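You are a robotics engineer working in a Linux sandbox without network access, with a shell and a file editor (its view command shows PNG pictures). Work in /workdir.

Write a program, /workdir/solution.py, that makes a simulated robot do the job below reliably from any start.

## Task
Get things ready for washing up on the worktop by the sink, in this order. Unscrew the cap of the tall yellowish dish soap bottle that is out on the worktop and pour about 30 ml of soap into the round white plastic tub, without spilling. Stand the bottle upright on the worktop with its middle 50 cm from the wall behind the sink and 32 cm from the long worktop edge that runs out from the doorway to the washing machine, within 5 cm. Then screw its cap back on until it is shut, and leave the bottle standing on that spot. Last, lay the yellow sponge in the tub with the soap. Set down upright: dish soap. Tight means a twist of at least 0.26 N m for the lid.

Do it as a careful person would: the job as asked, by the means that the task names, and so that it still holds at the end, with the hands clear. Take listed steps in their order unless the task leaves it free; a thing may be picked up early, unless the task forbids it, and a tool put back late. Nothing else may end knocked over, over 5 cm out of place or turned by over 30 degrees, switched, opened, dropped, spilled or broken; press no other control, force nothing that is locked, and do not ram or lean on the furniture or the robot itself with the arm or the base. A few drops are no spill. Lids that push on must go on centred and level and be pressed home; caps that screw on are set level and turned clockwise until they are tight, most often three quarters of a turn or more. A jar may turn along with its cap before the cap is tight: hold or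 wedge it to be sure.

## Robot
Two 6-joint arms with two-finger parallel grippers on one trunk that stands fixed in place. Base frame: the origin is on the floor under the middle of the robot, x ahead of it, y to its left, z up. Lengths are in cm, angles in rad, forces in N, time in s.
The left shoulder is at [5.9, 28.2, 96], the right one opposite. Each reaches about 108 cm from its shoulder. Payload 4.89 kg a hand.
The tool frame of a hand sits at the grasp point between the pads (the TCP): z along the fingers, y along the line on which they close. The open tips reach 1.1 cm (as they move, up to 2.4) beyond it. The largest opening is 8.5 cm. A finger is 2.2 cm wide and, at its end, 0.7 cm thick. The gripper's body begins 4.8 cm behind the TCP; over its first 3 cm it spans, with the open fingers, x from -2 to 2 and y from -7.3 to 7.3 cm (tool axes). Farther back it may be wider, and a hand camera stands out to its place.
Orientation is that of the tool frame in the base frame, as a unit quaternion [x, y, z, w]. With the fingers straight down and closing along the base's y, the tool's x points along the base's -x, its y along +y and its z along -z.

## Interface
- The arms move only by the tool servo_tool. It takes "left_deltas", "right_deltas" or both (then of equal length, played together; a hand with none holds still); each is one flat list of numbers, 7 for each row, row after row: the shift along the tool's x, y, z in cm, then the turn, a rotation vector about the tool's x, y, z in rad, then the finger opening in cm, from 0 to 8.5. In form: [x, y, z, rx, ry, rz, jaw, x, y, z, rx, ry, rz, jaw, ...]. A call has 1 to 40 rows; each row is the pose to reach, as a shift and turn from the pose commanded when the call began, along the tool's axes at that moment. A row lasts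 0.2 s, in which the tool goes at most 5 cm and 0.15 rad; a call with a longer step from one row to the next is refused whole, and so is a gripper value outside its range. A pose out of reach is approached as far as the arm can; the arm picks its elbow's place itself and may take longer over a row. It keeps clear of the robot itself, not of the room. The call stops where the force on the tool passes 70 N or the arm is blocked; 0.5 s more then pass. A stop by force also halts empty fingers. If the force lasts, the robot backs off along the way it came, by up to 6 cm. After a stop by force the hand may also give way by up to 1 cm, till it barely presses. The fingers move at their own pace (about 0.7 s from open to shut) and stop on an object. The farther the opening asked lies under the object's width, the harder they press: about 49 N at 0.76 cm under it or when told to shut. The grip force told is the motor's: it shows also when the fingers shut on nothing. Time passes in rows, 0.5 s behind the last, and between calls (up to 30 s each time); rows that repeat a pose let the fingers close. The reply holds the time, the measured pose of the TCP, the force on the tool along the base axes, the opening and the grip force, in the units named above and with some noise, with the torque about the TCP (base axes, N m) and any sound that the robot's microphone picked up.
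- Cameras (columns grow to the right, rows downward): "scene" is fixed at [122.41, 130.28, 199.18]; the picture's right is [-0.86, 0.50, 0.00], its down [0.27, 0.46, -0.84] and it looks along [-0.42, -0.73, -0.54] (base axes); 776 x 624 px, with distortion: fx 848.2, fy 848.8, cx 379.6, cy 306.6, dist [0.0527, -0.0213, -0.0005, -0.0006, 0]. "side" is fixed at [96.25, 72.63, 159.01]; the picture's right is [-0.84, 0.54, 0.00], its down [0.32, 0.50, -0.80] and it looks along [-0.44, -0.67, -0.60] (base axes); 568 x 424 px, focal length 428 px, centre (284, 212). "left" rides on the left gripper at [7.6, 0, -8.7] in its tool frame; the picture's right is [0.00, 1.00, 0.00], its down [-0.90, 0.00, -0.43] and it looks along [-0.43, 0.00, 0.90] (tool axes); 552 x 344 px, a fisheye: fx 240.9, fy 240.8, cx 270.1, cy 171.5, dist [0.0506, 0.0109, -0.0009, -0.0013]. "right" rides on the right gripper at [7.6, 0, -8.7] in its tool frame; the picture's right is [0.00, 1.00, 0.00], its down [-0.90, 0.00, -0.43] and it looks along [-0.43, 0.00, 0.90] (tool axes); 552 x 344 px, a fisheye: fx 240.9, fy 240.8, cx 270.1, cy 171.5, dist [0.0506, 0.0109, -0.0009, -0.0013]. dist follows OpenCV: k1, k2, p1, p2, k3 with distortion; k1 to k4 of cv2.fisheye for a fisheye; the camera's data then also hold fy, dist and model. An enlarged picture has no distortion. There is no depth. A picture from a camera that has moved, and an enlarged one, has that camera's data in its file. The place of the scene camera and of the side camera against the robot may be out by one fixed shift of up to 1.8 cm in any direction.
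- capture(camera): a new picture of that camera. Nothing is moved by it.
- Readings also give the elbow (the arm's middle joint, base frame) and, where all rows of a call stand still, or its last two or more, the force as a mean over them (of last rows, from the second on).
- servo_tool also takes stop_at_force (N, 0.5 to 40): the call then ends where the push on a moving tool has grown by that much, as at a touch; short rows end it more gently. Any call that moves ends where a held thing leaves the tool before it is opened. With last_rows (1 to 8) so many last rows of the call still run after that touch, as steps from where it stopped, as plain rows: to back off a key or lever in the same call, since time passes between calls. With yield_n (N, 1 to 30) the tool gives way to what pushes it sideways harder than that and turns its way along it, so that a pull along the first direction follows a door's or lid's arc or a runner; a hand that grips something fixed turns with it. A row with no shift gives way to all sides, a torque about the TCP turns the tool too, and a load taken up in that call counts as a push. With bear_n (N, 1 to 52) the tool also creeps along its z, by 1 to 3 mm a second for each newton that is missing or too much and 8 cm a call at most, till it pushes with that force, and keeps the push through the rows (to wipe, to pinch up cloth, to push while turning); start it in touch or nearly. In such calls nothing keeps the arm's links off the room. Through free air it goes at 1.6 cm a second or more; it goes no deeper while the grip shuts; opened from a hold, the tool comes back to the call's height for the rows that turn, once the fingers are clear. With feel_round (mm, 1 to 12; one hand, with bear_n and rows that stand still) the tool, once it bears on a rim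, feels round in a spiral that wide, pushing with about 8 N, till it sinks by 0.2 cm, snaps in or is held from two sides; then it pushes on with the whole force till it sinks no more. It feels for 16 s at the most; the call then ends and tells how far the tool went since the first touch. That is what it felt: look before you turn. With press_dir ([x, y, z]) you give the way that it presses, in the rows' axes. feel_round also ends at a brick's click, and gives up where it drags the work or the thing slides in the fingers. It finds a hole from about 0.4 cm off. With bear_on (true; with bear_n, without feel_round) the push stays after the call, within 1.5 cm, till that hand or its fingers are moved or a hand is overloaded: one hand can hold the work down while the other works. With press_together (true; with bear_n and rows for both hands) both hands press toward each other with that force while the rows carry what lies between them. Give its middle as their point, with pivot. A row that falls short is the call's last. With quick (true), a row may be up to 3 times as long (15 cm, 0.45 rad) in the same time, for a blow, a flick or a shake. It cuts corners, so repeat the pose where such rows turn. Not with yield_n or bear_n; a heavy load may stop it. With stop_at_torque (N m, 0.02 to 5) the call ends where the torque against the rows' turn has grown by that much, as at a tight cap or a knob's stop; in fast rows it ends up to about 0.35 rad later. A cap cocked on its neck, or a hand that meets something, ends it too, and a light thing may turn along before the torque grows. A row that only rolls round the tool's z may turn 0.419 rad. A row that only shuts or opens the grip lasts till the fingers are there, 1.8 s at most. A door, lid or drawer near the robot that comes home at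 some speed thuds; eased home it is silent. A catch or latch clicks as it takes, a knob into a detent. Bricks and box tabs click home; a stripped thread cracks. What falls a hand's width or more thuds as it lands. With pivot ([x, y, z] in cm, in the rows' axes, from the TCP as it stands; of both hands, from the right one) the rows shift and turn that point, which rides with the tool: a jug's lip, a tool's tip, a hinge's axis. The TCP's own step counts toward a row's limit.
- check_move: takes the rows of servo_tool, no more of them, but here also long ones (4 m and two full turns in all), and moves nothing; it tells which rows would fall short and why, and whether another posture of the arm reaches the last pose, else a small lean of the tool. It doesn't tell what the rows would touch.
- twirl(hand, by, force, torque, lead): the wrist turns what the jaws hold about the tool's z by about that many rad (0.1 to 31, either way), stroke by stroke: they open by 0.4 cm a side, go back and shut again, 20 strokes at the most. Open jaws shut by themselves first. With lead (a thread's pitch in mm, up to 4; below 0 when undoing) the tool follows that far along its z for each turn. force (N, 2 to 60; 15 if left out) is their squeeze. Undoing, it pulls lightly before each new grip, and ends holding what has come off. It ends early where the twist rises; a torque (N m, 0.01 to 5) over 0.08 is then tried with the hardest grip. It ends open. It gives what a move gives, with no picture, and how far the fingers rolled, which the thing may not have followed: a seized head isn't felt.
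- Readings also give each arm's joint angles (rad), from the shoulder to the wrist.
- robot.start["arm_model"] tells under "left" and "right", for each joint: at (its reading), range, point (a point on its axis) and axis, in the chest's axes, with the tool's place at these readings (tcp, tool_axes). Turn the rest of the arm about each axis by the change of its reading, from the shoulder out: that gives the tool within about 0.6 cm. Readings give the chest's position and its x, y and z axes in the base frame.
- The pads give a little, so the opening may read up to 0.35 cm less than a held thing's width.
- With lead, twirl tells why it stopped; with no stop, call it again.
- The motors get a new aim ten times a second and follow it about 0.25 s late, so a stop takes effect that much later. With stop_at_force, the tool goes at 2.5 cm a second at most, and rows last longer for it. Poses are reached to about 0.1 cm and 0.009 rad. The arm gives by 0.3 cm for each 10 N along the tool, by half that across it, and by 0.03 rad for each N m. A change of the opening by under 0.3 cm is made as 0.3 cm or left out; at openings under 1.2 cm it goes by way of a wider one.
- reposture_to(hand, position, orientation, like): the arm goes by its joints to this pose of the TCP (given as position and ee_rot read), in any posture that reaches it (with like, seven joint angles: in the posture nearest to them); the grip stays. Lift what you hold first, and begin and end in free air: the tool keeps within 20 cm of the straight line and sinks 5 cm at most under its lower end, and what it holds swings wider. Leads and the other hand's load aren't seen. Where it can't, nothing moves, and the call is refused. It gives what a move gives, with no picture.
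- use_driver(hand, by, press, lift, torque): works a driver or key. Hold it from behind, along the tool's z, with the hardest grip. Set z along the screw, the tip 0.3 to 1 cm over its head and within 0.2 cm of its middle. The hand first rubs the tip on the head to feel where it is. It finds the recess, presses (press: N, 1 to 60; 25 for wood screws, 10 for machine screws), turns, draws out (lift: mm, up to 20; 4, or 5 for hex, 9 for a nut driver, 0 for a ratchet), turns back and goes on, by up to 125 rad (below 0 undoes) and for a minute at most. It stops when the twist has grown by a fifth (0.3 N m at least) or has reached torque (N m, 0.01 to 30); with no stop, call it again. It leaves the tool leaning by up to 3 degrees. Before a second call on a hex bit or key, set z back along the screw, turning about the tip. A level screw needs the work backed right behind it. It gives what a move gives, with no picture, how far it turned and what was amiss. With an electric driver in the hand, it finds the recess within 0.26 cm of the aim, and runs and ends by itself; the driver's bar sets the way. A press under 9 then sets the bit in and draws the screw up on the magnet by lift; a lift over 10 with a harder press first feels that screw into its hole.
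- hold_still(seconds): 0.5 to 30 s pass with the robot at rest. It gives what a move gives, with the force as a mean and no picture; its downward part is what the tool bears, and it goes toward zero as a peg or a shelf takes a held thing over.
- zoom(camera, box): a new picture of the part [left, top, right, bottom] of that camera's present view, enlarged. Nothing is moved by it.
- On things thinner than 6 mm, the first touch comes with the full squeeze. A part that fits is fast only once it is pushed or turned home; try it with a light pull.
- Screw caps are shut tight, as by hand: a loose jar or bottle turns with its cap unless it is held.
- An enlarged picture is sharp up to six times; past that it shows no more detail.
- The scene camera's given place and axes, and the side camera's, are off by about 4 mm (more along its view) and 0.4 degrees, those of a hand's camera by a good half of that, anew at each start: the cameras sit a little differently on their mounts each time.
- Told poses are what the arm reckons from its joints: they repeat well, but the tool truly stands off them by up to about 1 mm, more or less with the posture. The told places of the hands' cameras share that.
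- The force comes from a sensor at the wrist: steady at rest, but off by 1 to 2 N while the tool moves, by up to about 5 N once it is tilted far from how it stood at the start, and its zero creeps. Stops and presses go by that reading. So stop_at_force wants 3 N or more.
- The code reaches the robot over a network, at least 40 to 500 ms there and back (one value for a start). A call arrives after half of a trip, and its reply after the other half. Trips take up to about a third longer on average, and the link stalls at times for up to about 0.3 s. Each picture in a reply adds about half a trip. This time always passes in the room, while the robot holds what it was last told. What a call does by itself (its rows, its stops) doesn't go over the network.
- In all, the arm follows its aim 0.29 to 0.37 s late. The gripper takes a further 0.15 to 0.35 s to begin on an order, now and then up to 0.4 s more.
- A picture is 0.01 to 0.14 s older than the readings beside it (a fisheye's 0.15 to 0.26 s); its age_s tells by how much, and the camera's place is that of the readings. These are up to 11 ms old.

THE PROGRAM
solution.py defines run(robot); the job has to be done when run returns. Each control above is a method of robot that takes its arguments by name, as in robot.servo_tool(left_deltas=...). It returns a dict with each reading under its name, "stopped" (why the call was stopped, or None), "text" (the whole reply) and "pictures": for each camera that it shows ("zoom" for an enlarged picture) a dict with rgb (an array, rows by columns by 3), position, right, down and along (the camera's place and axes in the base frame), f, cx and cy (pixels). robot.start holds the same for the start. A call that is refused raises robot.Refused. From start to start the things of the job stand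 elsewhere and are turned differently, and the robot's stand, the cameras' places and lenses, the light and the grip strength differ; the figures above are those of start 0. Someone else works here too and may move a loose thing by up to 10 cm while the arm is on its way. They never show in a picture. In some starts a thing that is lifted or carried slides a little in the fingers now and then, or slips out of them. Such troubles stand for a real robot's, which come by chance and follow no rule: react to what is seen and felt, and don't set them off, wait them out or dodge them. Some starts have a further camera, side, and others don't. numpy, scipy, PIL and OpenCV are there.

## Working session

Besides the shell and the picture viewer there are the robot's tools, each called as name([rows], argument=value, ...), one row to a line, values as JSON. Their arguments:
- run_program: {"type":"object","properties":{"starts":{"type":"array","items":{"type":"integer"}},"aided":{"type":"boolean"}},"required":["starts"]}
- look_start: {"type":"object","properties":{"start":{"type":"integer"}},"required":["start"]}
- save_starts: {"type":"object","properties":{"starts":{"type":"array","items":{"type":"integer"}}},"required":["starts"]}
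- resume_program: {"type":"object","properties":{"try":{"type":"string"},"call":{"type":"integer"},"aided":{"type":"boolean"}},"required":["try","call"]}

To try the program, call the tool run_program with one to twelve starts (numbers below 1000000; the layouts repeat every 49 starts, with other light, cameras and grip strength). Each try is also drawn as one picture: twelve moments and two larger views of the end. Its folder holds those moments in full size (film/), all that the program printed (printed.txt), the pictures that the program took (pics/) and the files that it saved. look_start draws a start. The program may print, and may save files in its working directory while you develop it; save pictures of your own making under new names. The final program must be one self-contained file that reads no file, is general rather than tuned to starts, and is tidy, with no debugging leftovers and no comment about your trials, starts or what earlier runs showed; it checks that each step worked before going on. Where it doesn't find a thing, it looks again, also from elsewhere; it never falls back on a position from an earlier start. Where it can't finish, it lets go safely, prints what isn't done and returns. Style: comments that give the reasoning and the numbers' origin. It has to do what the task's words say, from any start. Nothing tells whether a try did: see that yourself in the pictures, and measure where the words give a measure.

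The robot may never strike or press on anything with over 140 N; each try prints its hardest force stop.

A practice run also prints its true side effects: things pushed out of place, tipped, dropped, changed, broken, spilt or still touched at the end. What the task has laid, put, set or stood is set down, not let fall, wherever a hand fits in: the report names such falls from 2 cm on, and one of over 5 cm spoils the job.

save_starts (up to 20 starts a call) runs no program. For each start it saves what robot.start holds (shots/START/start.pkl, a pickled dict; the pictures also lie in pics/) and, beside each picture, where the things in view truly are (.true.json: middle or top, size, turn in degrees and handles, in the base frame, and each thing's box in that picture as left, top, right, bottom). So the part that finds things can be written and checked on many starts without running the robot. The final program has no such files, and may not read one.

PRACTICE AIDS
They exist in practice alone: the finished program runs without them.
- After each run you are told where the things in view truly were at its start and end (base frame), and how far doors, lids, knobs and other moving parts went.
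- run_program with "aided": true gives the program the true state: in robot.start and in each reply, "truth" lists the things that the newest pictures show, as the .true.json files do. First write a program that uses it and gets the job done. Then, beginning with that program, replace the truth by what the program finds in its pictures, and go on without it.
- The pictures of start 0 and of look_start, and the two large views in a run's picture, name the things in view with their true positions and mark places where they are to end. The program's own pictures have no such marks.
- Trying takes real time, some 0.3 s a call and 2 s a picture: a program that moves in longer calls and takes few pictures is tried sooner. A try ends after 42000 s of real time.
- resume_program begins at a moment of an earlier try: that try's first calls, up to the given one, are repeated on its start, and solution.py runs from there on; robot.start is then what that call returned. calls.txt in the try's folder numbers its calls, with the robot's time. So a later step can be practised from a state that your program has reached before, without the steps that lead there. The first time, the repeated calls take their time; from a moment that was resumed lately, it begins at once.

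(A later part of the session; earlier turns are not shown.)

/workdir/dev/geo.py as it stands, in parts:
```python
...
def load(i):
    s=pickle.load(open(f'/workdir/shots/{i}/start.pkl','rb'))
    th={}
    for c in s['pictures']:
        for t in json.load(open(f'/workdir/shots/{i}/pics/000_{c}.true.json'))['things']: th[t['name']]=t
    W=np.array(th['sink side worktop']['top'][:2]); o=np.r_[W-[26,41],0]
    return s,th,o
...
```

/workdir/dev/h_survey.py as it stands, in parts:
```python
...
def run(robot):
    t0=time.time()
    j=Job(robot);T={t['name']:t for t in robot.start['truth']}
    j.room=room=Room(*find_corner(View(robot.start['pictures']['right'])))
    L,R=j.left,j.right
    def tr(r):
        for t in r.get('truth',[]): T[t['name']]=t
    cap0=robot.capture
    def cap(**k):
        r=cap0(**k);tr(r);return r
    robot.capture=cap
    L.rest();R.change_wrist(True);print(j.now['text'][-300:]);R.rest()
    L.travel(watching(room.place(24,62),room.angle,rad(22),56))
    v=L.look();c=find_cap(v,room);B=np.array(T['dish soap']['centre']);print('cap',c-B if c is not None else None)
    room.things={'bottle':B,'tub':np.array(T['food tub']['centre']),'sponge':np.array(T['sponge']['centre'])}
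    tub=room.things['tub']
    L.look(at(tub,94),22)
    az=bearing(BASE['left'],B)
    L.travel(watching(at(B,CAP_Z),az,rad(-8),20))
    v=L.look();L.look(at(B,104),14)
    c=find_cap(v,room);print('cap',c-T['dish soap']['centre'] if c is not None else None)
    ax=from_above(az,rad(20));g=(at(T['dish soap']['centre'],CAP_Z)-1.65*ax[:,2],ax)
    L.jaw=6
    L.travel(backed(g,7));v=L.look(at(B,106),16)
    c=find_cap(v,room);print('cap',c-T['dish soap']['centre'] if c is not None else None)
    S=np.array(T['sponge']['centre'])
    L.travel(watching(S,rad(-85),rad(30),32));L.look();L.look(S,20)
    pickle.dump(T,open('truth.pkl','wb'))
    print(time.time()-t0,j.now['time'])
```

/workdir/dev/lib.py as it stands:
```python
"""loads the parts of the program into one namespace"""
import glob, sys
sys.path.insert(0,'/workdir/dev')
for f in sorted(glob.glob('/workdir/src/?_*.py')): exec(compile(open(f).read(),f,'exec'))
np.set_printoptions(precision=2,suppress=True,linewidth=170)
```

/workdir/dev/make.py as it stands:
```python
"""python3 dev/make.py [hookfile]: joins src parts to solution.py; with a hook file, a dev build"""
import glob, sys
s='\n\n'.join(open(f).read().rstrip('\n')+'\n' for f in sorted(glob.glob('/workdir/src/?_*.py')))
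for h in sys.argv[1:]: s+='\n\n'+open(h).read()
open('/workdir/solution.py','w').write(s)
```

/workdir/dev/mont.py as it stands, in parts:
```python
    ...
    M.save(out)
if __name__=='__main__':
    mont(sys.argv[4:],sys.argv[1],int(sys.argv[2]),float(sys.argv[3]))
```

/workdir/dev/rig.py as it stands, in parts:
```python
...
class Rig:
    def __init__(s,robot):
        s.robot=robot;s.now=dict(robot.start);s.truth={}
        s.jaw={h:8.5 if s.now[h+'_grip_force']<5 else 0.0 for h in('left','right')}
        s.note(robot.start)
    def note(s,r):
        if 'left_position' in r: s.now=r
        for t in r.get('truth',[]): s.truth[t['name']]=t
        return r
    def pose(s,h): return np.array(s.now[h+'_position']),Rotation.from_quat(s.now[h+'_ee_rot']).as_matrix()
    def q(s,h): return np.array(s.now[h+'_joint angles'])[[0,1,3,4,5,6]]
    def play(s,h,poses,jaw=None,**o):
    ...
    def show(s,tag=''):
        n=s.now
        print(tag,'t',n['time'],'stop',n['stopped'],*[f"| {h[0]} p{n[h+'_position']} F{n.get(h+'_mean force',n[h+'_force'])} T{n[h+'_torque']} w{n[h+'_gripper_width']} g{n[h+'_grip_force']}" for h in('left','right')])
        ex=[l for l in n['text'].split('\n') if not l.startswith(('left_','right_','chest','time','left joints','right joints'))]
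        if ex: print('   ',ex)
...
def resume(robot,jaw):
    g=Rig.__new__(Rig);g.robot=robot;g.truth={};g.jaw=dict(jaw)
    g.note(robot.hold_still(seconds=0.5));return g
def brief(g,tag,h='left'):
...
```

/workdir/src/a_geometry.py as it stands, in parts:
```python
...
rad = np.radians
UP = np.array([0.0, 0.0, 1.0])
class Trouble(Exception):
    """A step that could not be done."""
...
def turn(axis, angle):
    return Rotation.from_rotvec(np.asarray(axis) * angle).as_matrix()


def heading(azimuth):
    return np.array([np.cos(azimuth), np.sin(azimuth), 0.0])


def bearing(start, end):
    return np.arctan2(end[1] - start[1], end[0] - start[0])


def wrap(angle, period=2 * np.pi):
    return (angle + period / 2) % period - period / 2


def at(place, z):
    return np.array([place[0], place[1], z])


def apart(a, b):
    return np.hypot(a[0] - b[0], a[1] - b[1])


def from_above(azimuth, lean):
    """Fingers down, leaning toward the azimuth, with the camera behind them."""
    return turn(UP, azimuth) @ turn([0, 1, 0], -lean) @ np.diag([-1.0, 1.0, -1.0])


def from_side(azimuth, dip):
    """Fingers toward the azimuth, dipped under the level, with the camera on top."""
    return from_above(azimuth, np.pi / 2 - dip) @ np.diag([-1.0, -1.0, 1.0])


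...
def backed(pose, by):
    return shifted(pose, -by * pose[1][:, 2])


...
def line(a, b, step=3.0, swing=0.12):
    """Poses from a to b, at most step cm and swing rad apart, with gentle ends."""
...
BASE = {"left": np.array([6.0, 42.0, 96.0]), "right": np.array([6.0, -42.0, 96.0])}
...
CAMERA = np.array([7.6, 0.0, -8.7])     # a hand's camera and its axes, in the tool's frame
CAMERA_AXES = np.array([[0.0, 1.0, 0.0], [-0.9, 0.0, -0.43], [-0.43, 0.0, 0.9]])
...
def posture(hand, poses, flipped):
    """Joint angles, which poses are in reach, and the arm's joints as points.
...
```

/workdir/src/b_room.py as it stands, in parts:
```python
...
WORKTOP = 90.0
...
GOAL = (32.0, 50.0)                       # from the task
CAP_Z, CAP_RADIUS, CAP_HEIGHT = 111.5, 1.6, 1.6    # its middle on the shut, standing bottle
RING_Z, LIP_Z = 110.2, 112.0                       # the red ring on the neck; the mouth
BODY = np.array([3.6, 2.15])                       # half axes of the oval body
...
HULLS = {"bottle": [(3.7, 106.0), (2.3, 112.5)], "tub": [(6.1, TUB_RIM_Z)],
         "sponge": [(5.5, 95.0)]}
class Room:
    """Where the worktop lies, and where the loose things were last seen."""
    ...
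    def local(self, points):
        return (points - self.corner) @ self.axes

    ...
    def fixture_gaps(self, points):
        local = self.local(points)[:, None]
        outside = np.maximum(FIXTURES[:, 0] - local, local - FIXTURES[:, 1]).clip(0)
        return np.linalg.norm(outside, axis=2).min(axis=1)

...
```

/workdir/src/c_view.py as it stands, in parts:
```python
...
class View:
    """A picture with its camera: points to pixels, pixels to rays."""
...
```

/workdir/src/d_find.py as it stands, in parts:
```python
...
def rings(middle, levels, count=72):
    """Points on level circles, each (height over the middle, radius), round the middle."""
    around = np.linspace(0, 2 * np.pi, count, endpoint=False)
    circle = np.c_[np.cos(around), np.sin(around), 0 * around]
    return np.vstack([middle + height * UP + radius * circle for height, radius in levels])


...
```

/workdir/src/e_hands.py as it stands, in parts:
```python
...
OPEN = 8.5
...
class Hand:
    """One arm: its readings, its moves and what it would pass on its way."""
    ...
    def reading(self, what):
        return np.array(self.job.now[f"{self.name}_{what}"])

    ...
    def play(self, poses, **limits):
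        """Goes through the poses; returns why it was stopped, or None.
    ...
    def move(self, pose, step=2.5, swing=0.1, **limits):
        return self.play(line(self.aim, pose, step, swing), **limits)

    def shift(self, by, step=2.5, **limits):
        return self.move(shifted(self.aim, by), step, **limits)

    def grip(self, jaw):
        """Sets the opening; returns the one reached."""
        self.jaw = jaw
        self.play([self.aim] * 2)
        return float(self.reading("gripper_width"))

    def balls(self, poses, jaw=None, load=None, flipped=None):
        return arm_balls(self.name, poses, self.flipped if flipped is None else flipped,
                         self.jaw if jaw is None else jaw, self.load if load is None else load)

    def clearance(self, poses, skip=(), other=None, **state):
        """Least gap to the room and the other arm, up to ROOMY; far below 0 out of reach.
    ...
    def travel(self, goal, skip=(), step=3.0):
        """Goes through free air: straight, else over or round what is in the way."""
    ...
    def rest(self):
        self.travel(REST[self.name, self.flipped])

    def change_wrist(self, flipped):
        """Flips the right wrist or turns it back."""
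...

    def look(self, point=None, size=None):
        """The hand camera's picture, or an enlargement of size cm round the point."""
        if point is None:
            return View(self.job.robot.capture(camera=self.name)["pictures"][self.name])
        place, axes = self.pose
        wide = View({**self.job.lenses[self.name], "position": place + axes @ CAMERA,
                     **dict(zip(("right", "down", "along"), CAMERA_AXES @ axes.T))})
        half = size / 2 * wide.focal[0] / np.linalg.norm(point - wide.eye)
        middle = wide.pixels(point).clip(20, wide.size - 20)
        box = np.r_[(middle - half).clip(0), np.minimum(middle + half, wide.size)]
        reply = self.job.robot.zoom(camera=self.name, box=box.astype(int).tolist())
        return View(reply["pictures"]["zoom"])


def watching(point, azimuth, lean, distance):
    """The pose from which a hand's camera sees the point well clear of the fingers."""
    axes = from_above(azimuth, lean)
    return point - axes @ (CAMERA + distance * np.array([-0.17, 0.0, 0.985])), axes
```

View /tmp/m.png

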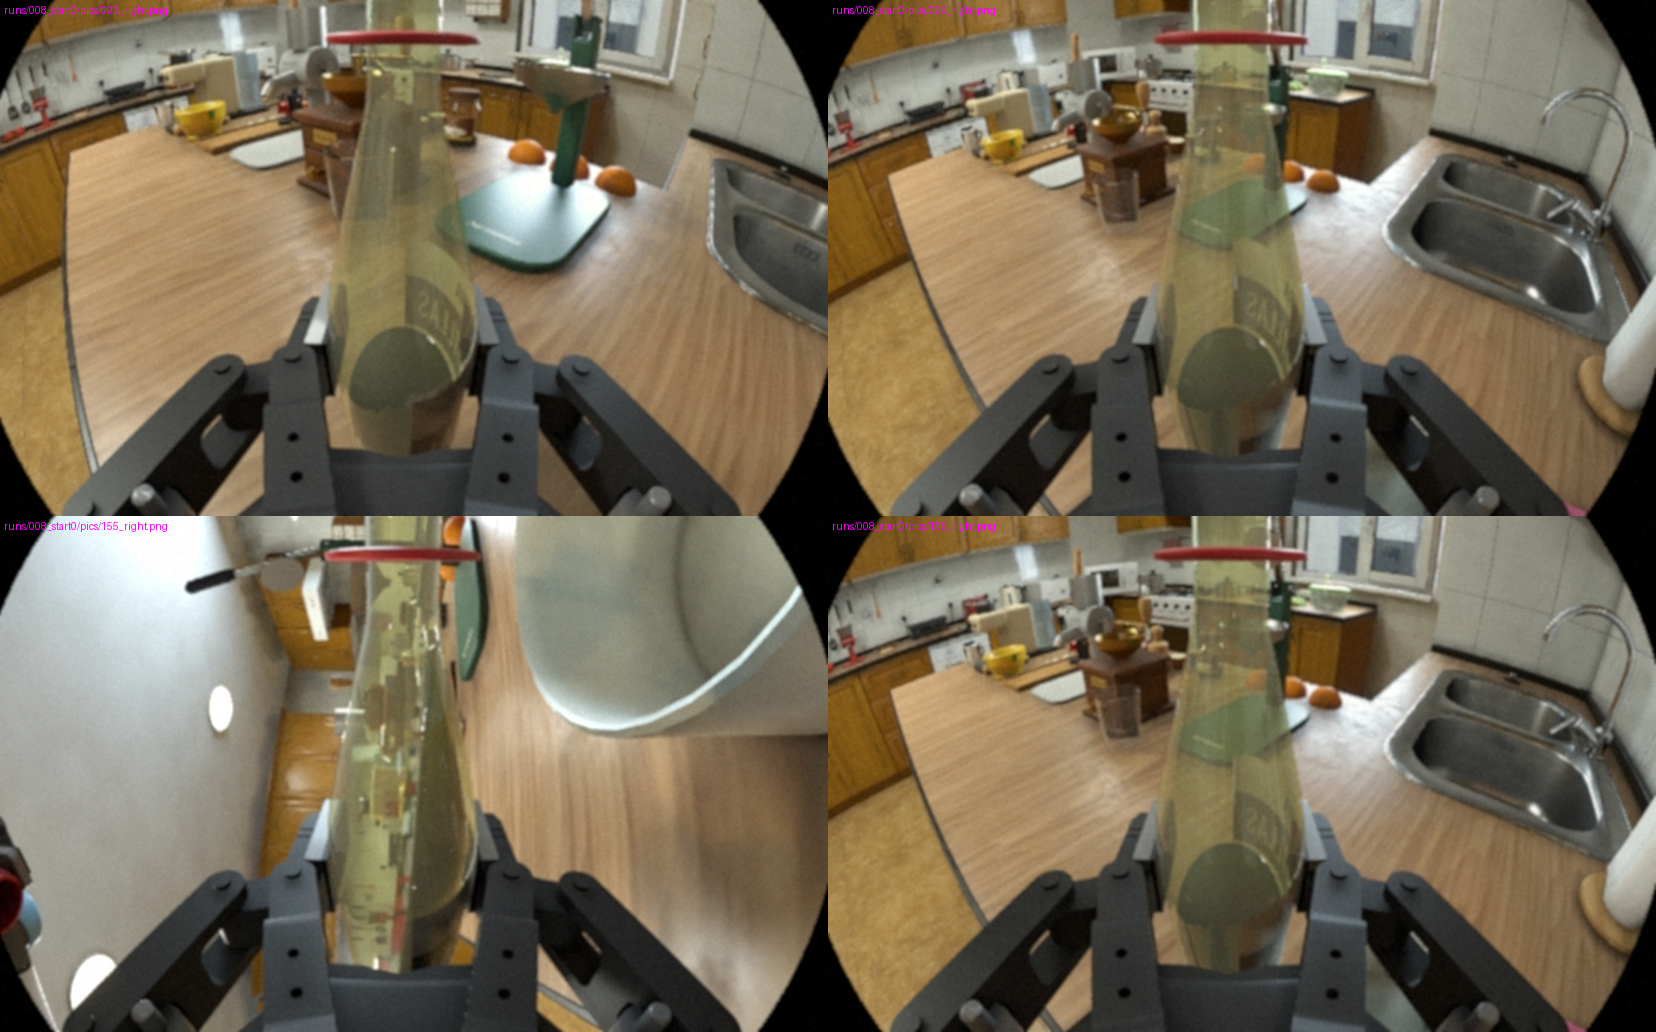

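```bash
cd /workdir && python3 - <<'E'
p='/workdir/src/e_hands.py';s=open(p).read()
old=s[s.index("    def look(self"):s.index("def watching")]
new='''    def look(self, points=None):
        """The hand camera's picture, or an enlargement that holds these points."""
        if points is None:
            return View(self.job.robot.capture(camera=self.name)["pictures"][self.name])
        place, axes = self.pose
        wide = View({**self.job.lenses[self.name], "position": place + axes @ CAMERA,
                     **dict(zip(("right", "down", "along"), CAMERA_AXES @ axes.T))})
        pixels = wide.pixels(points)
        low, high = pixels.min(axis=0), pixels.max(axis=0)
        half = np.clip((high - low).max() / 2 + 10, 25, wide.size[1] / 2)
        middle = np.clip((low + high) / 2, half, wide.size - half)
        box = np.r_[middle - half, middle + half].astype(int).tolist()
        return View(self.job.robot.zoom(camera=self.name, box=box)["pictures"]["zoom"])


'''
s=s.replace(old,new)
open(p,'w').write(s)
E
cat > src/f_job.py <<'E'
# ---------------------------------------------------------------- the job

TRIES = 6
CAP_LEAN = rad(20)      # leaning, the hand reaches far enough to turn the cap at the goal
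STROKE = rad(35)        # the cap is turned from this far on one side to as far on the other
RISE = 0.06             # cm that the thread of 3 mm pitch lifts the cap in such a stroke
CAP_JAW = 2.0           # over 0.76 cm under the width gives the full squeeze
BODY_JAW = 3.3
GRIP_Z = 102.3          # under the shoulder, where the hand's camera sees ring and soap
DIP = rad(8)            # lifts the wrist of the hand on the bottle over the tub's rim


def cap_grip(cap, azimuth):
    """The ends of the pads, 1.65 cm beyond the TCP, lie on the cap and stay off the ring."""
    return backed((cap, from_above(azimuth, CAP_LEAN)), 1.65)


def body_grip(place, azimuth):
    return at(place, GRIP_Z), from_side(azimuth, DIP)


def bottle_balls(pose, foot):
    """The standing bottle as a load of the hand at this pose."""
    return [(*(foot + height * UP - pose[0]) @ pose[1], radius)
            for height, radius in ((4.5, 3.6), (9, 3.6), (13, 3.6), (17, 2.6), (20.5, 1.8))]


def best_of(options, what):
    """The choice in the best of the (clearance, cost, choice) options."""
    options = [option for option in options if option[0] > 0]
    if not options:
        raise Trouble(f"there is no room to {what}")
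    return max(options, key=lambda option: option[0] - option[1])[2]


class Job:
    """The steps of the job, and what is known of the things."""

    def __init__(self, robot):
        self.robot, self.now, self.room = robot, robot.start, None
        self.lenses = robot.start["pictures"]
        self.left, self.right = Hand(self, "left"), Hand(self, "right")
        self.bottle_turn = self.sponge_turn = 0.0

    def call(self, control, **arguments):
        self.now = getattr(self.robot, control)(**arguments)
        return self.now["stopped"]

    def wait(self, seconds):
        self.call("hold_still", seconds=seconds)

    # ------------------------------------------------------------ looking

    def survey(self):
        """Finds the worktop, readies the arms and finds the bottle and the tub."""
        def views():
            for camera in ("right", "left", "side", "scene"):
                if camera in self.lenses:
                    yield View(self.lenses[camera])
            for by in ([-5, 0, 0], [0, 8, 0]):
                self.right.shift(np.array(by))
                yield self.right.look()

        corner = next(filter(None, map(find_corner, views())), None)
        if corner is None:
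            raise Trouble("the worktop's corner is not in sight")
        self.room = Room(*corner)
        self.left.rest()
        self.right.change_wrist(flipped=True)
        self.right.rest()
        self.search("bottle", "tub", "sponge")

    def note(self, name, view):
        """Looks for the thing in this view and keeps its place; tells whether it was there."""
        found = {"bottle": find_bottle, "tub": find_tub, "sponge": find_sponge}[name](view, self.room)
        if found is not None:
            self.room.things[name] = found[:3]
            if name == "sponge":
                self.sponge_turn = found[3]
        return found is not None

    def confirm(self, name, hand):
        """Takes a close look where the thing was last seen; tells whether it is about there."""
        place = self.room.things[name]
        radius, top = HULLS[name][0][0] + 1, HULLS[name][-1][1]
        view = hand.look(rings(at(place, 0), [(WORKTOP, radius), (top, radius if top < 100 else 2.5)]))
        if not self.note(name, view):
            return False
        if name == "bottle":
            self.bottle_turn = find_bottle_turn(view, self.room.things[name])
        return True

    def spot(self, name, hand):
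        """Finds the thing from where the hand is, in the whole picture if it was moved."""
        if name in self.room.things and self.confirm(name, hand):
            return True
        return self.note(name, hand.look()) and self.confirm(name, hand)

    def search(self, *names):
        """Looks for the things from one place after another with the left hand's camera."""
        room = self.room
        for u, v, azimuth, lean, distance in ((22, 58, 0, 22, 56), (24, 35, -45, 30, 45),
                                              (18, 82, 0, 25, 50), (30, 48, -20, 25, 45),
                                              (14, 18, -85, 35, 40)):
            pose = watching(room.place(u, v), room.angle + rad(azimuth), rad(lean), distance)
            if self.left.clearance([pose]) > 1:
                self.left.travel(pose)
                view = self.left.look()
                names = [name for name in names
                         if not (self.note(name, view) and self.confirm(name, self.left))]
                if not names:
                    return
        raise Trouble(f"the {names[0]} is not in sight")

    # ------------------------------------------------------------ opening the bottle

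    def station_clearance(self, place, azimuth):
        """The least gap while the right hand holds the bottle there and the left turns the cap."""
        hold, middle = body_grip(place, azimuth), bearing(BASE["left"], place)
        state = dict(skip=["bottle"], jaw=OPEN, load=())
        gap = self.right.clearance([backed(hold, by) for by in (0, 6, 12)], other=[], **state)
        strokes = [backed(cap_grip(at(place, CAP_Z), middle + off), by)
                   for off, by in ((-STROKE, 0), (0, 0), (STROKE, 0), (0, 6))]
        return min(gap, self.left.clearance(strokes, other=self.right.balls([hold], BODY_JAW, ())[0],
                                            skip=["bottle"], jaw=5, load=()))

    def plan_carry(self):
        """How the left hand should move and turn the bottle so that the right can hold it by
        its narrow sides: the azimuths of the hand before and after, and the new place."""
        room, cap = self.room, self.room.things["bottle"]
        places = [cap] + [room.place(u, v, CAP_Z) for u in (9, 15, 21) for v in range(62, 84, 5)]
        options = []
        for place in places:
            if apart(place, room.place(*GOAL)) < 10:     # the goal is for after the pouring
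                continue
            way = np.linspace(at(cap, 96), at(place, 96), 12)[3:]
            passing = room.clearance(np.c_[way, np.full(len(way), BODY[0])], ["bottle"]) + 1
            for off in rad(np.arange(-40, 21, 10)):
                azimuth = bearing(BASE["right"], place) + off
                by = wrap(azimuth - self.bottle_turn, np.pi)
                before = (bearing(BASE["left"], cap) + bearing(BASE["left"], place) - by) / 2
                grips = [cap_grip(cap, before), cap_grip(place, before + by)]
                gap = min(passing, self.station_clearance(place, azimuth),
                          self.left.clearance(line(*grips, 6, 0.4) + grips, ["bottle"]))
                cost = 0.02 * apart(place, cap) + 0.2 * abs(by) + 0.5 * abs(off + rad(10))
                options.append((gap, cost, (before, before + by, place)))
        return best_of(options, "open the bottle")

    def hover(self, azimuth=None):
        """Brings the open left hand 6 cm over the cap, following the bottle if it is moved."""
        for _ in range(TRIES):
            cap = self.room.things["bottle"]
            self.left.jaw = 6.5
            toward = bearing(BASE["left"], cap) if azimuth is None else azimuth
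            self.left.travel(backed(cap_grip(cap, toward), 6))
            if not self.spot("bottle", self.left):
                self.search("bottle")
            elif apart(self.room.things["bottle"], cap) < 1.5:
                return
        raise Trouble("the bottle does not stay in its place")

    def take_cap(self, azimuth):
        """From hovering, grips the cap; tells whether that worked."""
        left, cap = self.left, self.room.things["bottle"]
        left.move(cap_grip(cap, azimuth), step=1.5)
        if self.confirm("bottle", left) and apart(self.room.things["bottle"], cap) < 0.8:
            left.move(cap_grip(self.room.things["bottle"], azimuth))
            if 2.8 < left.grip(CAP_JAW) < 3.5:
                return True
            left.grip(6.5)
        left.move(backed(left.aim, 6))
        return False

    def carry_by_cap(self, azimuth, place):
        """Takes the bottle to the place, just clear of the worktop, and lets go."""
        left, lift = self.left, 1.5 * UP
        lost = left.shift(lift, step=0.8) or left.move(cap_grip(place + lift, azimuth), 1.6, 0.08)
        if not lost:
            left.shift(-1.4 * lift, step=0.3, stop_at_force=3)
        self.room.things["bottle"] = at(backed(left.pose, -1.65)[0], CAP_Z)
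        left.grip(6.5)
        left.move(backed(left.aim, 6))

    def hold_bottle(self):
        """Has the right hand hold the standing bottle, which the left first puts right for it."""
        left, right, things = self.left, self.right, self.room.things
        for _ in range(TRIES):
            self.hover()
            self.spot("tub", left)
            cap, toward = things["bottle"], bearing(BASE["right"], things["bottle"])
            azimuth = toward + wrap(self.bottle_turn - toward, np.pi)
            if (self.station_clearance(cap, azimuth) < 2 or abs(azimuth - toward) > rad(50)
                    or apart(cap, self.room.place(*GOAL)) < 9):
                before, after, place = self.plan_carry()
                self.hover(before)
                if apart(things["bottle"], cap) < 1.5 and self.take_cap(before):
                    self.carry_by_cap(after, place)
                continue
            hold = body_grip(cap, azimuth)
            right.travel(backed(hold, 12))
            for pose in (backed(hold, 12), hold):
                right.move(pose, step=2)
                if not self.confirm("bottle", left) or apart(things["bottle"], cap) > 1:
                    break
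            else:
                if 4.0 < right.grip(BODY_JAW) < 4.6:
                    return
                right.grip(OPEN)
            right.move(backed(hold, 12))
            right.rest()
        raise Trouble("the bottle could not be gripped")

    def regrip_cap(self, cap, azimuth):
        """Lets go of the cap and takes it anew; returns its middle, corrected by feel.

        Fingers that close off the cap's middle are pushed toward it: the two arms give by
        0.03 cm a newton together.
        """
        left = self.left
        left.grip(4.6)
        left.move(cap_grip(cap, azimuth), swing=0.14)
        free = left.reading("force")
        if not 2.8 < left.grip(CAP_JAW) < 3.5:
            raise Trouble("the cap is not between the fingers")
        across = left.aim[1][:, 1]
        return cap + np.clip(0.03 * (left.reading("force") - free) @ across, -0.2, 0.2) * across

    def unscrew(self):
        left = self.left
        middle = bearing(BASE["left"], self.room.things["bottle"])
        for _ in range(TRIES):
            self.hover(middle - STROKE)
            if self.take_cap(middle - STROKE):
                break
        else:
            raise Trouble("the cap could not be gripped")
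        cap = self.room.things["bottle"]
        for stroke in range(14):
            if stroke:
                cap = self.regrip_cap(cap, middle - STROKE)
            cap = cap + RISE * UP
            left.move(cap_grip(cap, middle + STROKE), swing=0.1)
            # A cap that is off rises freely; 5 N is twice the bottle's weight.
            if stroke >= 2:
                if not left.shift(0.8 * UP, step=0.25, stop_at_force=5):
                    self.cap_seat = cap[2]
                    left.move(cap_grip(cap + 2 * UP, middle + STROKE), step=0.8)
                    left.move(cap_grip(cap + 2 * UP, middle))
                    return
                left.move(cap_grip(cap, middle + STROKE))
        raise Trouble("the cap does not come off")
E
cat > dev/h_log.py <<'E'


# ======== dev only ========
import pickle, time
np.set_printoptions(precision=2,suppress=True,linewidth=200)
TR={}
class Proxy:
    def __init__(s,robot):
        s.r=robot;s.start=robot.start;s.Refused=robot.Refused;s.n=0;s.t=0;s.views=[];s.loud=False;s.see(robot.start,'start')
    def see(s,r,name):
        s.t=r.get('time',s.t)
        for t in r.get('truth',[]):
            o=TR.get(t['name']);TR[t['name']]=t
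            if o and t['name'] in('food tub','sponge','dish soap') and 'centre' in t and np.linalg.norm(np.array(t['centre'])-o['centre'])>1: print(f'   ~{t["name"]} now',t['centre'],t.get('yaw'),t.get('tilt'))
        if r.get('pictures') and name!='start':
            s.views.append((s.n,name,{k:TR[k] for k in('food tub','sponge','dish soap','lid') if k in TR}))
        if name in('capture','zoom','start'): return
        ex=[l for l in r['text'].split('\n') if l and not l.startswith(('left_','right_','chest','time','left joints','right joints'))]
        if s.loud or ex or r.get('stopped'):
            print(f'   #{s.n} {s.t:.1f}',*[f"|{h[0]} {r[h+'_position']} F{r[h+'_force']} T{r[h+'_torque']} w{r[h+'_gripper_width']}" for h in('left','right')],[e[:110] for e in ex])
    def __getattr__(s,name):
        def f(**k):
            r=getattr(s.r,name)(**k);s.n+=1;s.see(r,name);return r
        return f
NAMES={'bottle':'dish soap','tub':'food tub','sponge':'sponge'}
_note=Job.note
def note(s,name,view):
    ok=_note(s,name,view);t=TR.get(NAMES[name])
    print(f'   #{s.robot.n} note',name,(s.room.things[name]-t['centre'] if t else s.room.things[name]) if ok else 'NOT FOUND');return ok
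Job.note=note
_turn=find_bottle_turn
def find_bottle_turn(v,p):
    a=_turn(v,p)
    if 'dish soap' in TR: print('      turn err',np.degrees(wrap(a-rad(TR['dish soap']['yaw']),np.pi)).round())
    return a
def wrapm(cls,name):
    f=getattr(cls,name)
    def g(s,*a,**k):
        r=f(s,*a,**k);print(f'#{s.robot.n} {s.robot.t:.0f}s {name} ->',r);return r
    setattr(cls,name,g)
for n in vars(Job).copy():
    if n in 'survey search plan_carry hover take_cap carry_by_cap hold_bottle regrip_cap unscrew pour stand screw_on lay_sponge'.split(): wrapm(Job,n)
def lid():
    l=TR.get('lid',{});b=TR.get('dish soap',{});print('   lid',l.get('centre'),l.get('yaw'),l.get('tilt'),'bottle',b.get('centre'),b.get('yaw'),b.get('tilt'))
def finish(p): pickle.dump(p.views,open('views.pkl','wb'))
E
cat > dev/mock.py <<'E'
"""kinematic mock: runs the job's planning with true places, no pictures"""
import sys; sys.path.insert(0,'/workdir/dev')
import lib; from lib import *
import geo, traceback, time
class Mock:
    Refused=RuntimeError
    def __init__(s,i):
        s.start,s.th,s.o=geo.load(i);s.t=0
        s.P={h:(np.array(s.start[h+'_position']),Rotation.from_quat(s.start[h+'_ee_rot']).as_matrix()) for h in('left','right')}
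        s.fl={'left':False,'right':False};s.w={'left':8.5,'right':8.5};s.gap=9;s.where=None
    def rep(s,stopped=None):
        r={'stopped':stopped,'time':s.t}
        for h in s.P:
            j,ok,_=posture(h,[s.P[h]],s.fl[h])
            r.update({h+'_position':s.P[h][0],h+'_ee_rot':Rotation.from_matrix(s.P[h][1]).as_quat(),h+'_joint angles':np.insert(j[0],2,0),h+'_force':np.zeros(3),h+'_torque':np.zeros(3),h+'_grip_force':6,h+'_gripper_width':{2.0:3.15,3.3:4.22}.get(s.w[h],s.w[h])})
        return r
    def servo_tool(s,left_deltas=None,right_deltas=None,**k):
        h='left' if left_deltas else 'right';rows=np.reshape(left_deltas or right_deltas,(-1,7));p,R=s.P[h]
        ps=[(p+R@r[:3],R@Rotation.from_rotvec(r[3:6]).as_matrix()) for r in rows]
        for a,b in zip([(p,R)]+ps,ps):
            assert np.linalg.norm(a[0]-b[0])<=5 and Rotation.from_matrix(a[1].T@b[1]).magnitude()<=.15,'step'
        hand=getattr(s.job,h);b,ok=hand.balls(ps)
        assert ok.all(),'reach'
        g=Room(s.o,0).clearance(b)
        if g<s.gap: s.gap=g;s.where=[f.name for f in traceback.extract_stack() if 'f_job' in f.filename or 'g_' in f.filename][:3]
        s.P[h]=ps[-1];s.w[h]=rows[-1,6];s.t+=.2*len(rows)+.8
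        return s.rep('torque' if 'stop_at_torque' in k and s.tight() else None)
    def tight(s): return False
    def hold_still(s,seconds): s.t+=seconds;return s.rep()
    def reposture_to(s,hand,position,orientation,like):
        s.P[hand]=(np.array(position),Rotation.from_quat(orientation).as_matrix());s.fl[hand]=like[5]<0;return s.rep()
def make(i,jit=0,seed=0):
    m=Mock(i);j=Job(m);m.job=j;rng=np.random.default_rng(seed*100+i)
    m.true={'bottle':at(m.th['dish soap']['centre'],CAP_Z),'tub':at(m.th['food tub']['centre'],97),'sponge':np.array(m.th['sponge']['centre'])}
    m.yaw=rad(m.th['dish soap']['yaw']);m.syaw=rad(90)
    if jit:
        room=Room(m.o,0);m.yaw=rng.uniform(0,np.pi)
        for _ in range(1000):
            n=rng.choice(list(m.true));p=m.true[n]+heading(rng.uniform(0,7))*rng.uniform(3,jit);r={'bottle':3.7,'tub':6,'sponge':4.5}[n]
            if room.local(p)[0]>r and room.fixture_gaps(at(p,91)[None])[0]>r+.5 and all(apart(p,q)>13 for k,q in m.true.items() if k!=n): break
        m.true[n]=p;m.moved=n
    def note(name,view):
        j.room.things[name]=m.true[name].copy();j.bottle_turn=m.yaw;j.sponge_turn=m.syaw;return True
    j.note=note;j.confirm=lambda n,h:note(n,None)
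    lib.find_corner=lambda v:(m.o,0.)
    for h in(j.left,j.right): h.look=lambda *a:None
    carry=j.carry_by_cap
    def cb(az,place):
        R0=j.left.aim[1];carry(az,place);m.true['bottle']=place;m.yaw+=Rotation.from_matrix(j.left.aim[1]@R0.T).as_rotvec()[2];m.carries+=1
    m.carries=0;j.carry_by_cap=cb
    return m,j
if __name__=='__main__':
    for i in range(40):
        m,j=make(i,*map(int,sys.argv[1:]));t=time.time()
        try:
            j.survey();j.hold_bottle();j.unscrew();e=''
        except Exception as x: e=repr(x)+str([f.name for f in traceback.extract_tb(x.__traceback__)][1:])
        print(i,m.o[:2],(m.true['bottle']-m.o)[:2],m.carries,round(m.gap,1),m.where,round(m.t),round(time.time()-t,1),e)
E
python3 dev/mock.py
```

```text
0 [ 48. -35.] [21. 67.] 1 0.7 ['survey', 'call'] 89 0.9 
1 [ 48. -45.] [24.4 79.6] 0 5.6 ['hold_bottle', 'call'] 65 0.3 
2 [ 53. -45.] [ 7.3 68.2] 1 6.8 ['survey', 'call'] 82 1.3 
3 [ 48. -35.] [21. 72.] 1 0.7 ['survey', 'call'] 84 1.2 
4 [ 53. -45.] [21. 77.] 1 5.7 ['survey', 'call'] 81 0.8 
5 [ 43. -45.] [25.3 77.7] 1 4.2 ['survey', 'call'] 81 0.8 
6 [ 48. -45.] [ 4.4 66.5] 0 1.6 ['survey', 'call'] 62 0.3 
7 [ 43. -40.] [26.4 70.7] 1 0.5 ['survey', 'call'] 84 0.8 
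8 [ 53. -45.] [21. 77.] 1 6.4 ['survey', 'call'] 87 0.8 
9 [ 43. -40.] [23.3 69.8] 0 0.5 ['survey', 'call'] 63 0.3 
10 [ 48. -40.] [21. 72.] 1 4.0 ['survey', 'call'] 82 1.5 
11 [ 48. -35.] [21. 72.] 1 0.7 ['survey', 'call'] 80 1.5 
12 [ 48. -35.] [21. 72.] 1 0.7 ['survey', 'call'] 83 1.5 
13 [ 53. -45.] [15. 82.] 1 9 None 85 1.5 
14 [ 48. -45.] [18.  73.7] 1 7.5 ['survey', 'call'] 84 1.5 
15 [ 43. -40.] [ 8.1 81.5] 0 0.5 ['survey', 'call'] 64 0.6 
16 [ 53. -35.] [15. 72.] 1 4.6 ['survey', 'call'] 82 1.2 
17 [ 43. -40.] [27.9 72.1] 1 0.5 ['survey', 'call'] 85 0.8 
18 [ 48. -45.] [ 6.2 80. ] 0 1.4 ['survey', 'call'] 64 0.9 
19 [ 48. -45.] [21. 77.] 1 4.6 ['hold_bottle', 'take_cap', 'call'] 81 1.5 
20 [ 48. -35.] [15. 77.] 1 0.7 ['survey', 'call'] 82 1.4 
21 [ 48. -45.] [22.5 78.2] 1 1.1 ['survey', 'call'] 84 1.4 
22 [ 48. -40.] [12.6 71.2] 1 4.0 ['survey', 'call'] 81 1.2 
23 [ 38. -50.] [25.  79.4] 1 2.2 ['survey', 'call'] 85 0.9 
24 [ 43. -55.] [19.6 91.9] 1 5.0 ['hold_bottle', 'call'] 84 1.1 
25 [ 53. -40.] [15. 77.] 1 7.7 ['survey', 'call'] 82 1.2 
26 [ 53. -40.] [ 5.3 67. ] 0 6.3 ['hold_bottle', 'call'] 64 0.4 
27 [ 48. -35.] [15. 77.] 1 0.7 ['survey', 'call'] 84 0.9 
28 [ 48. -40.] [21. 72.] 1 4.0 ['survey', 'call'] 84 1.8 
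29 [ 53. -40.] [19.6 71.8] 1 7.7 ['survey', 'call'] 84 1.9 
30 [ 53. -45.] [15. 82.] 1 6.8 ['hold_bottle', 'take_cap', 'call'] 87 2.0 
31 [ 53. -35.] [ 9. 77.] 1 4.6 ['survey', 'call'] 86 1.4 
32 [ 48. -40.] [24.5 74.5] 1 4.0 ['survey', 'call'] 86 1.2 
33 [ 48. -40.] [15. 82.] 1 4.0 ['survey', 'call'] 82 1.2 
34 [ 48. -35.] [15. 77.] 1 0.7 ['survey', 'call'] 82 1.2 
35 [ 48. -45.] [15.1 82.6] 1 7.5 ['survey', 'call'] 87 1.2 
36 [ 43. -40.] [19.9 70.9] 0 0.5 ['survey', 'call'] 63 0.5 
37 [ 48. -45.] [25.8 65.4] 1 1.5 ['survey', 'call'] 86 1.1 
38 [ 48. -35.] [ 5.  70.2] 1 0.7 ['survey', 'call'] 82 1.1 
39 [ 43. -40.] [18.4 66.7] 1 0.5 ['survey', 'call'] 81 1.1 
```

```bash
cd /workdir && cat > src/g_pour.py <<'E'
    # ------------------------------------------------------------ pouring

    def park_cap(self):
        """Takes the cap out of the way and holds it low over the worktop."""
        left, room = self.left, self.room
        left.load = [(0, 0, 1.65, 2.0)]
        left.shift(4 * UP)
        self.spot("tub", left)
        places = [room.place(u, v, 95) for u in (8, 16) for v in (98, 106, 114)]
        poses = [cap_grip(place, bearing(BASE["left"], place)) for place in places]
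        left.travel(best_of([(left.clearance([pose]), 5 / apart(pose[0], room.things["bottle"]), pose)
                             for pose in poses], "put the cap aside"))

    def holding(self, mouth, axes):
        """The right hand's pose that puts the bottle's mouth there and its axes so."""
        mouth_in_hand, axes_in_hand = self.held
        tool = axes @ axes_in_hand.T
        return mouth - tool @ mouth_in_hand, tool

    def tipped(self, azimuth, tilt):
        """The pose with the bottle beside the tub, tipped toward it about the fingers.

        Upright, the bottle's foot is higher than the rim. From 60 degrees on its mouth is low
        over the tub and a little short of the middle, which leaves room for the stream's arc.
        """
        axes = turn(heading(azimuth), tilt) @ turn(UP, azimuth)
        share = np.clip(tilt / rad(60), 0, 1)
        z = 111 - 7.5 * share**2 * (3 - 2 * share)
        grip = at(self.room.things["tub"], z) + 10.7 * heading(azimuth + np.pi / 2)
        return self.holding(grip + (LIP_Z - GRIP_Z) * axes[:, 2], axes)

    def plan_pour(self):
        """The azimuth of the right hand for pouring."""
        toward = bearing(BASE["right"], self.room.things["tub"])
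        options = []
        for off in rad(np.arange(-60, 61, 5)):
            poses = [self.tipped(toward + off, tilt) for tilt in rad(np.arange(0, 111, 22))]
            options.append((self.right.clearance(poses, ["tub"]), abs(off), toward + off))
        return best_of(options, "pour")
E
cat > dev/h_pour.py <<'E'
def run(robot):
    P=Proxy(robot);j=Job(P);L,R=j.left,j.right
    try:
        j.survey();j.hold_bottle();lid();P.loud=True;j.unscrew();P.loud=False
        B=j.room.things['bottle']
        L.look(rings(at(B,112),[(-2.2,2),(2.8,2)]));lid()
        p,A=R.pose;az=bearing([0,0],A[:,2]);foot=at(p,WORKTOP)
        def level():
            p,A=R.pose;m=p+A@j.held[0];ax=A@j.held[1]
            R.look(rings(m-1.8*UP,[(0,1.9)]));lid()
            R.look(rings(m,[(-10,1.2),(-16,1.2)])+3*ax[:,0])
        j.held=((at(p,LIP_Z)-p)@A,A.T@turn(UP,az))
        j.park_cap();level()
        R.load=bottle_balls(R.pose,foot);del j.room.things['bottle']
        R.shift(2*UP,step=0.8);R.shift(7*UP)
        az=j.plan_pour();print('pour az',np.degrees(az))
        R.travel(j.tipped(az,0),step=2);j.wait(1.5);level()
        for top,hold in((98,2),(104,2),(104,6),(110,2)):
            R.play([j.tipped(az,t) for t in rad(np.r_[3,np.arange(9,61,8),60])])
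            j.note('tub',R.look())
            up=np.r_[63,np.linspace(68,top,int((top-68)/8)+2)]
            R.play([j.tipped(az,t) for t in rad(np.r_[up,[top]*hold,up[::-1][1:],60])])
            R.look()
            R.play([j.tipped(az,t) for t in rad(np.r_[57,np.arange(49,0,-8),0])]);print('DIP',top,hold,P.t)
            j.wait(1);level()
        j.wait(6);level()
    finally: finish(P)
E
python3 dev/make.py dev/h_log.py dev/h_pour.py
```

```text
(no output)
```

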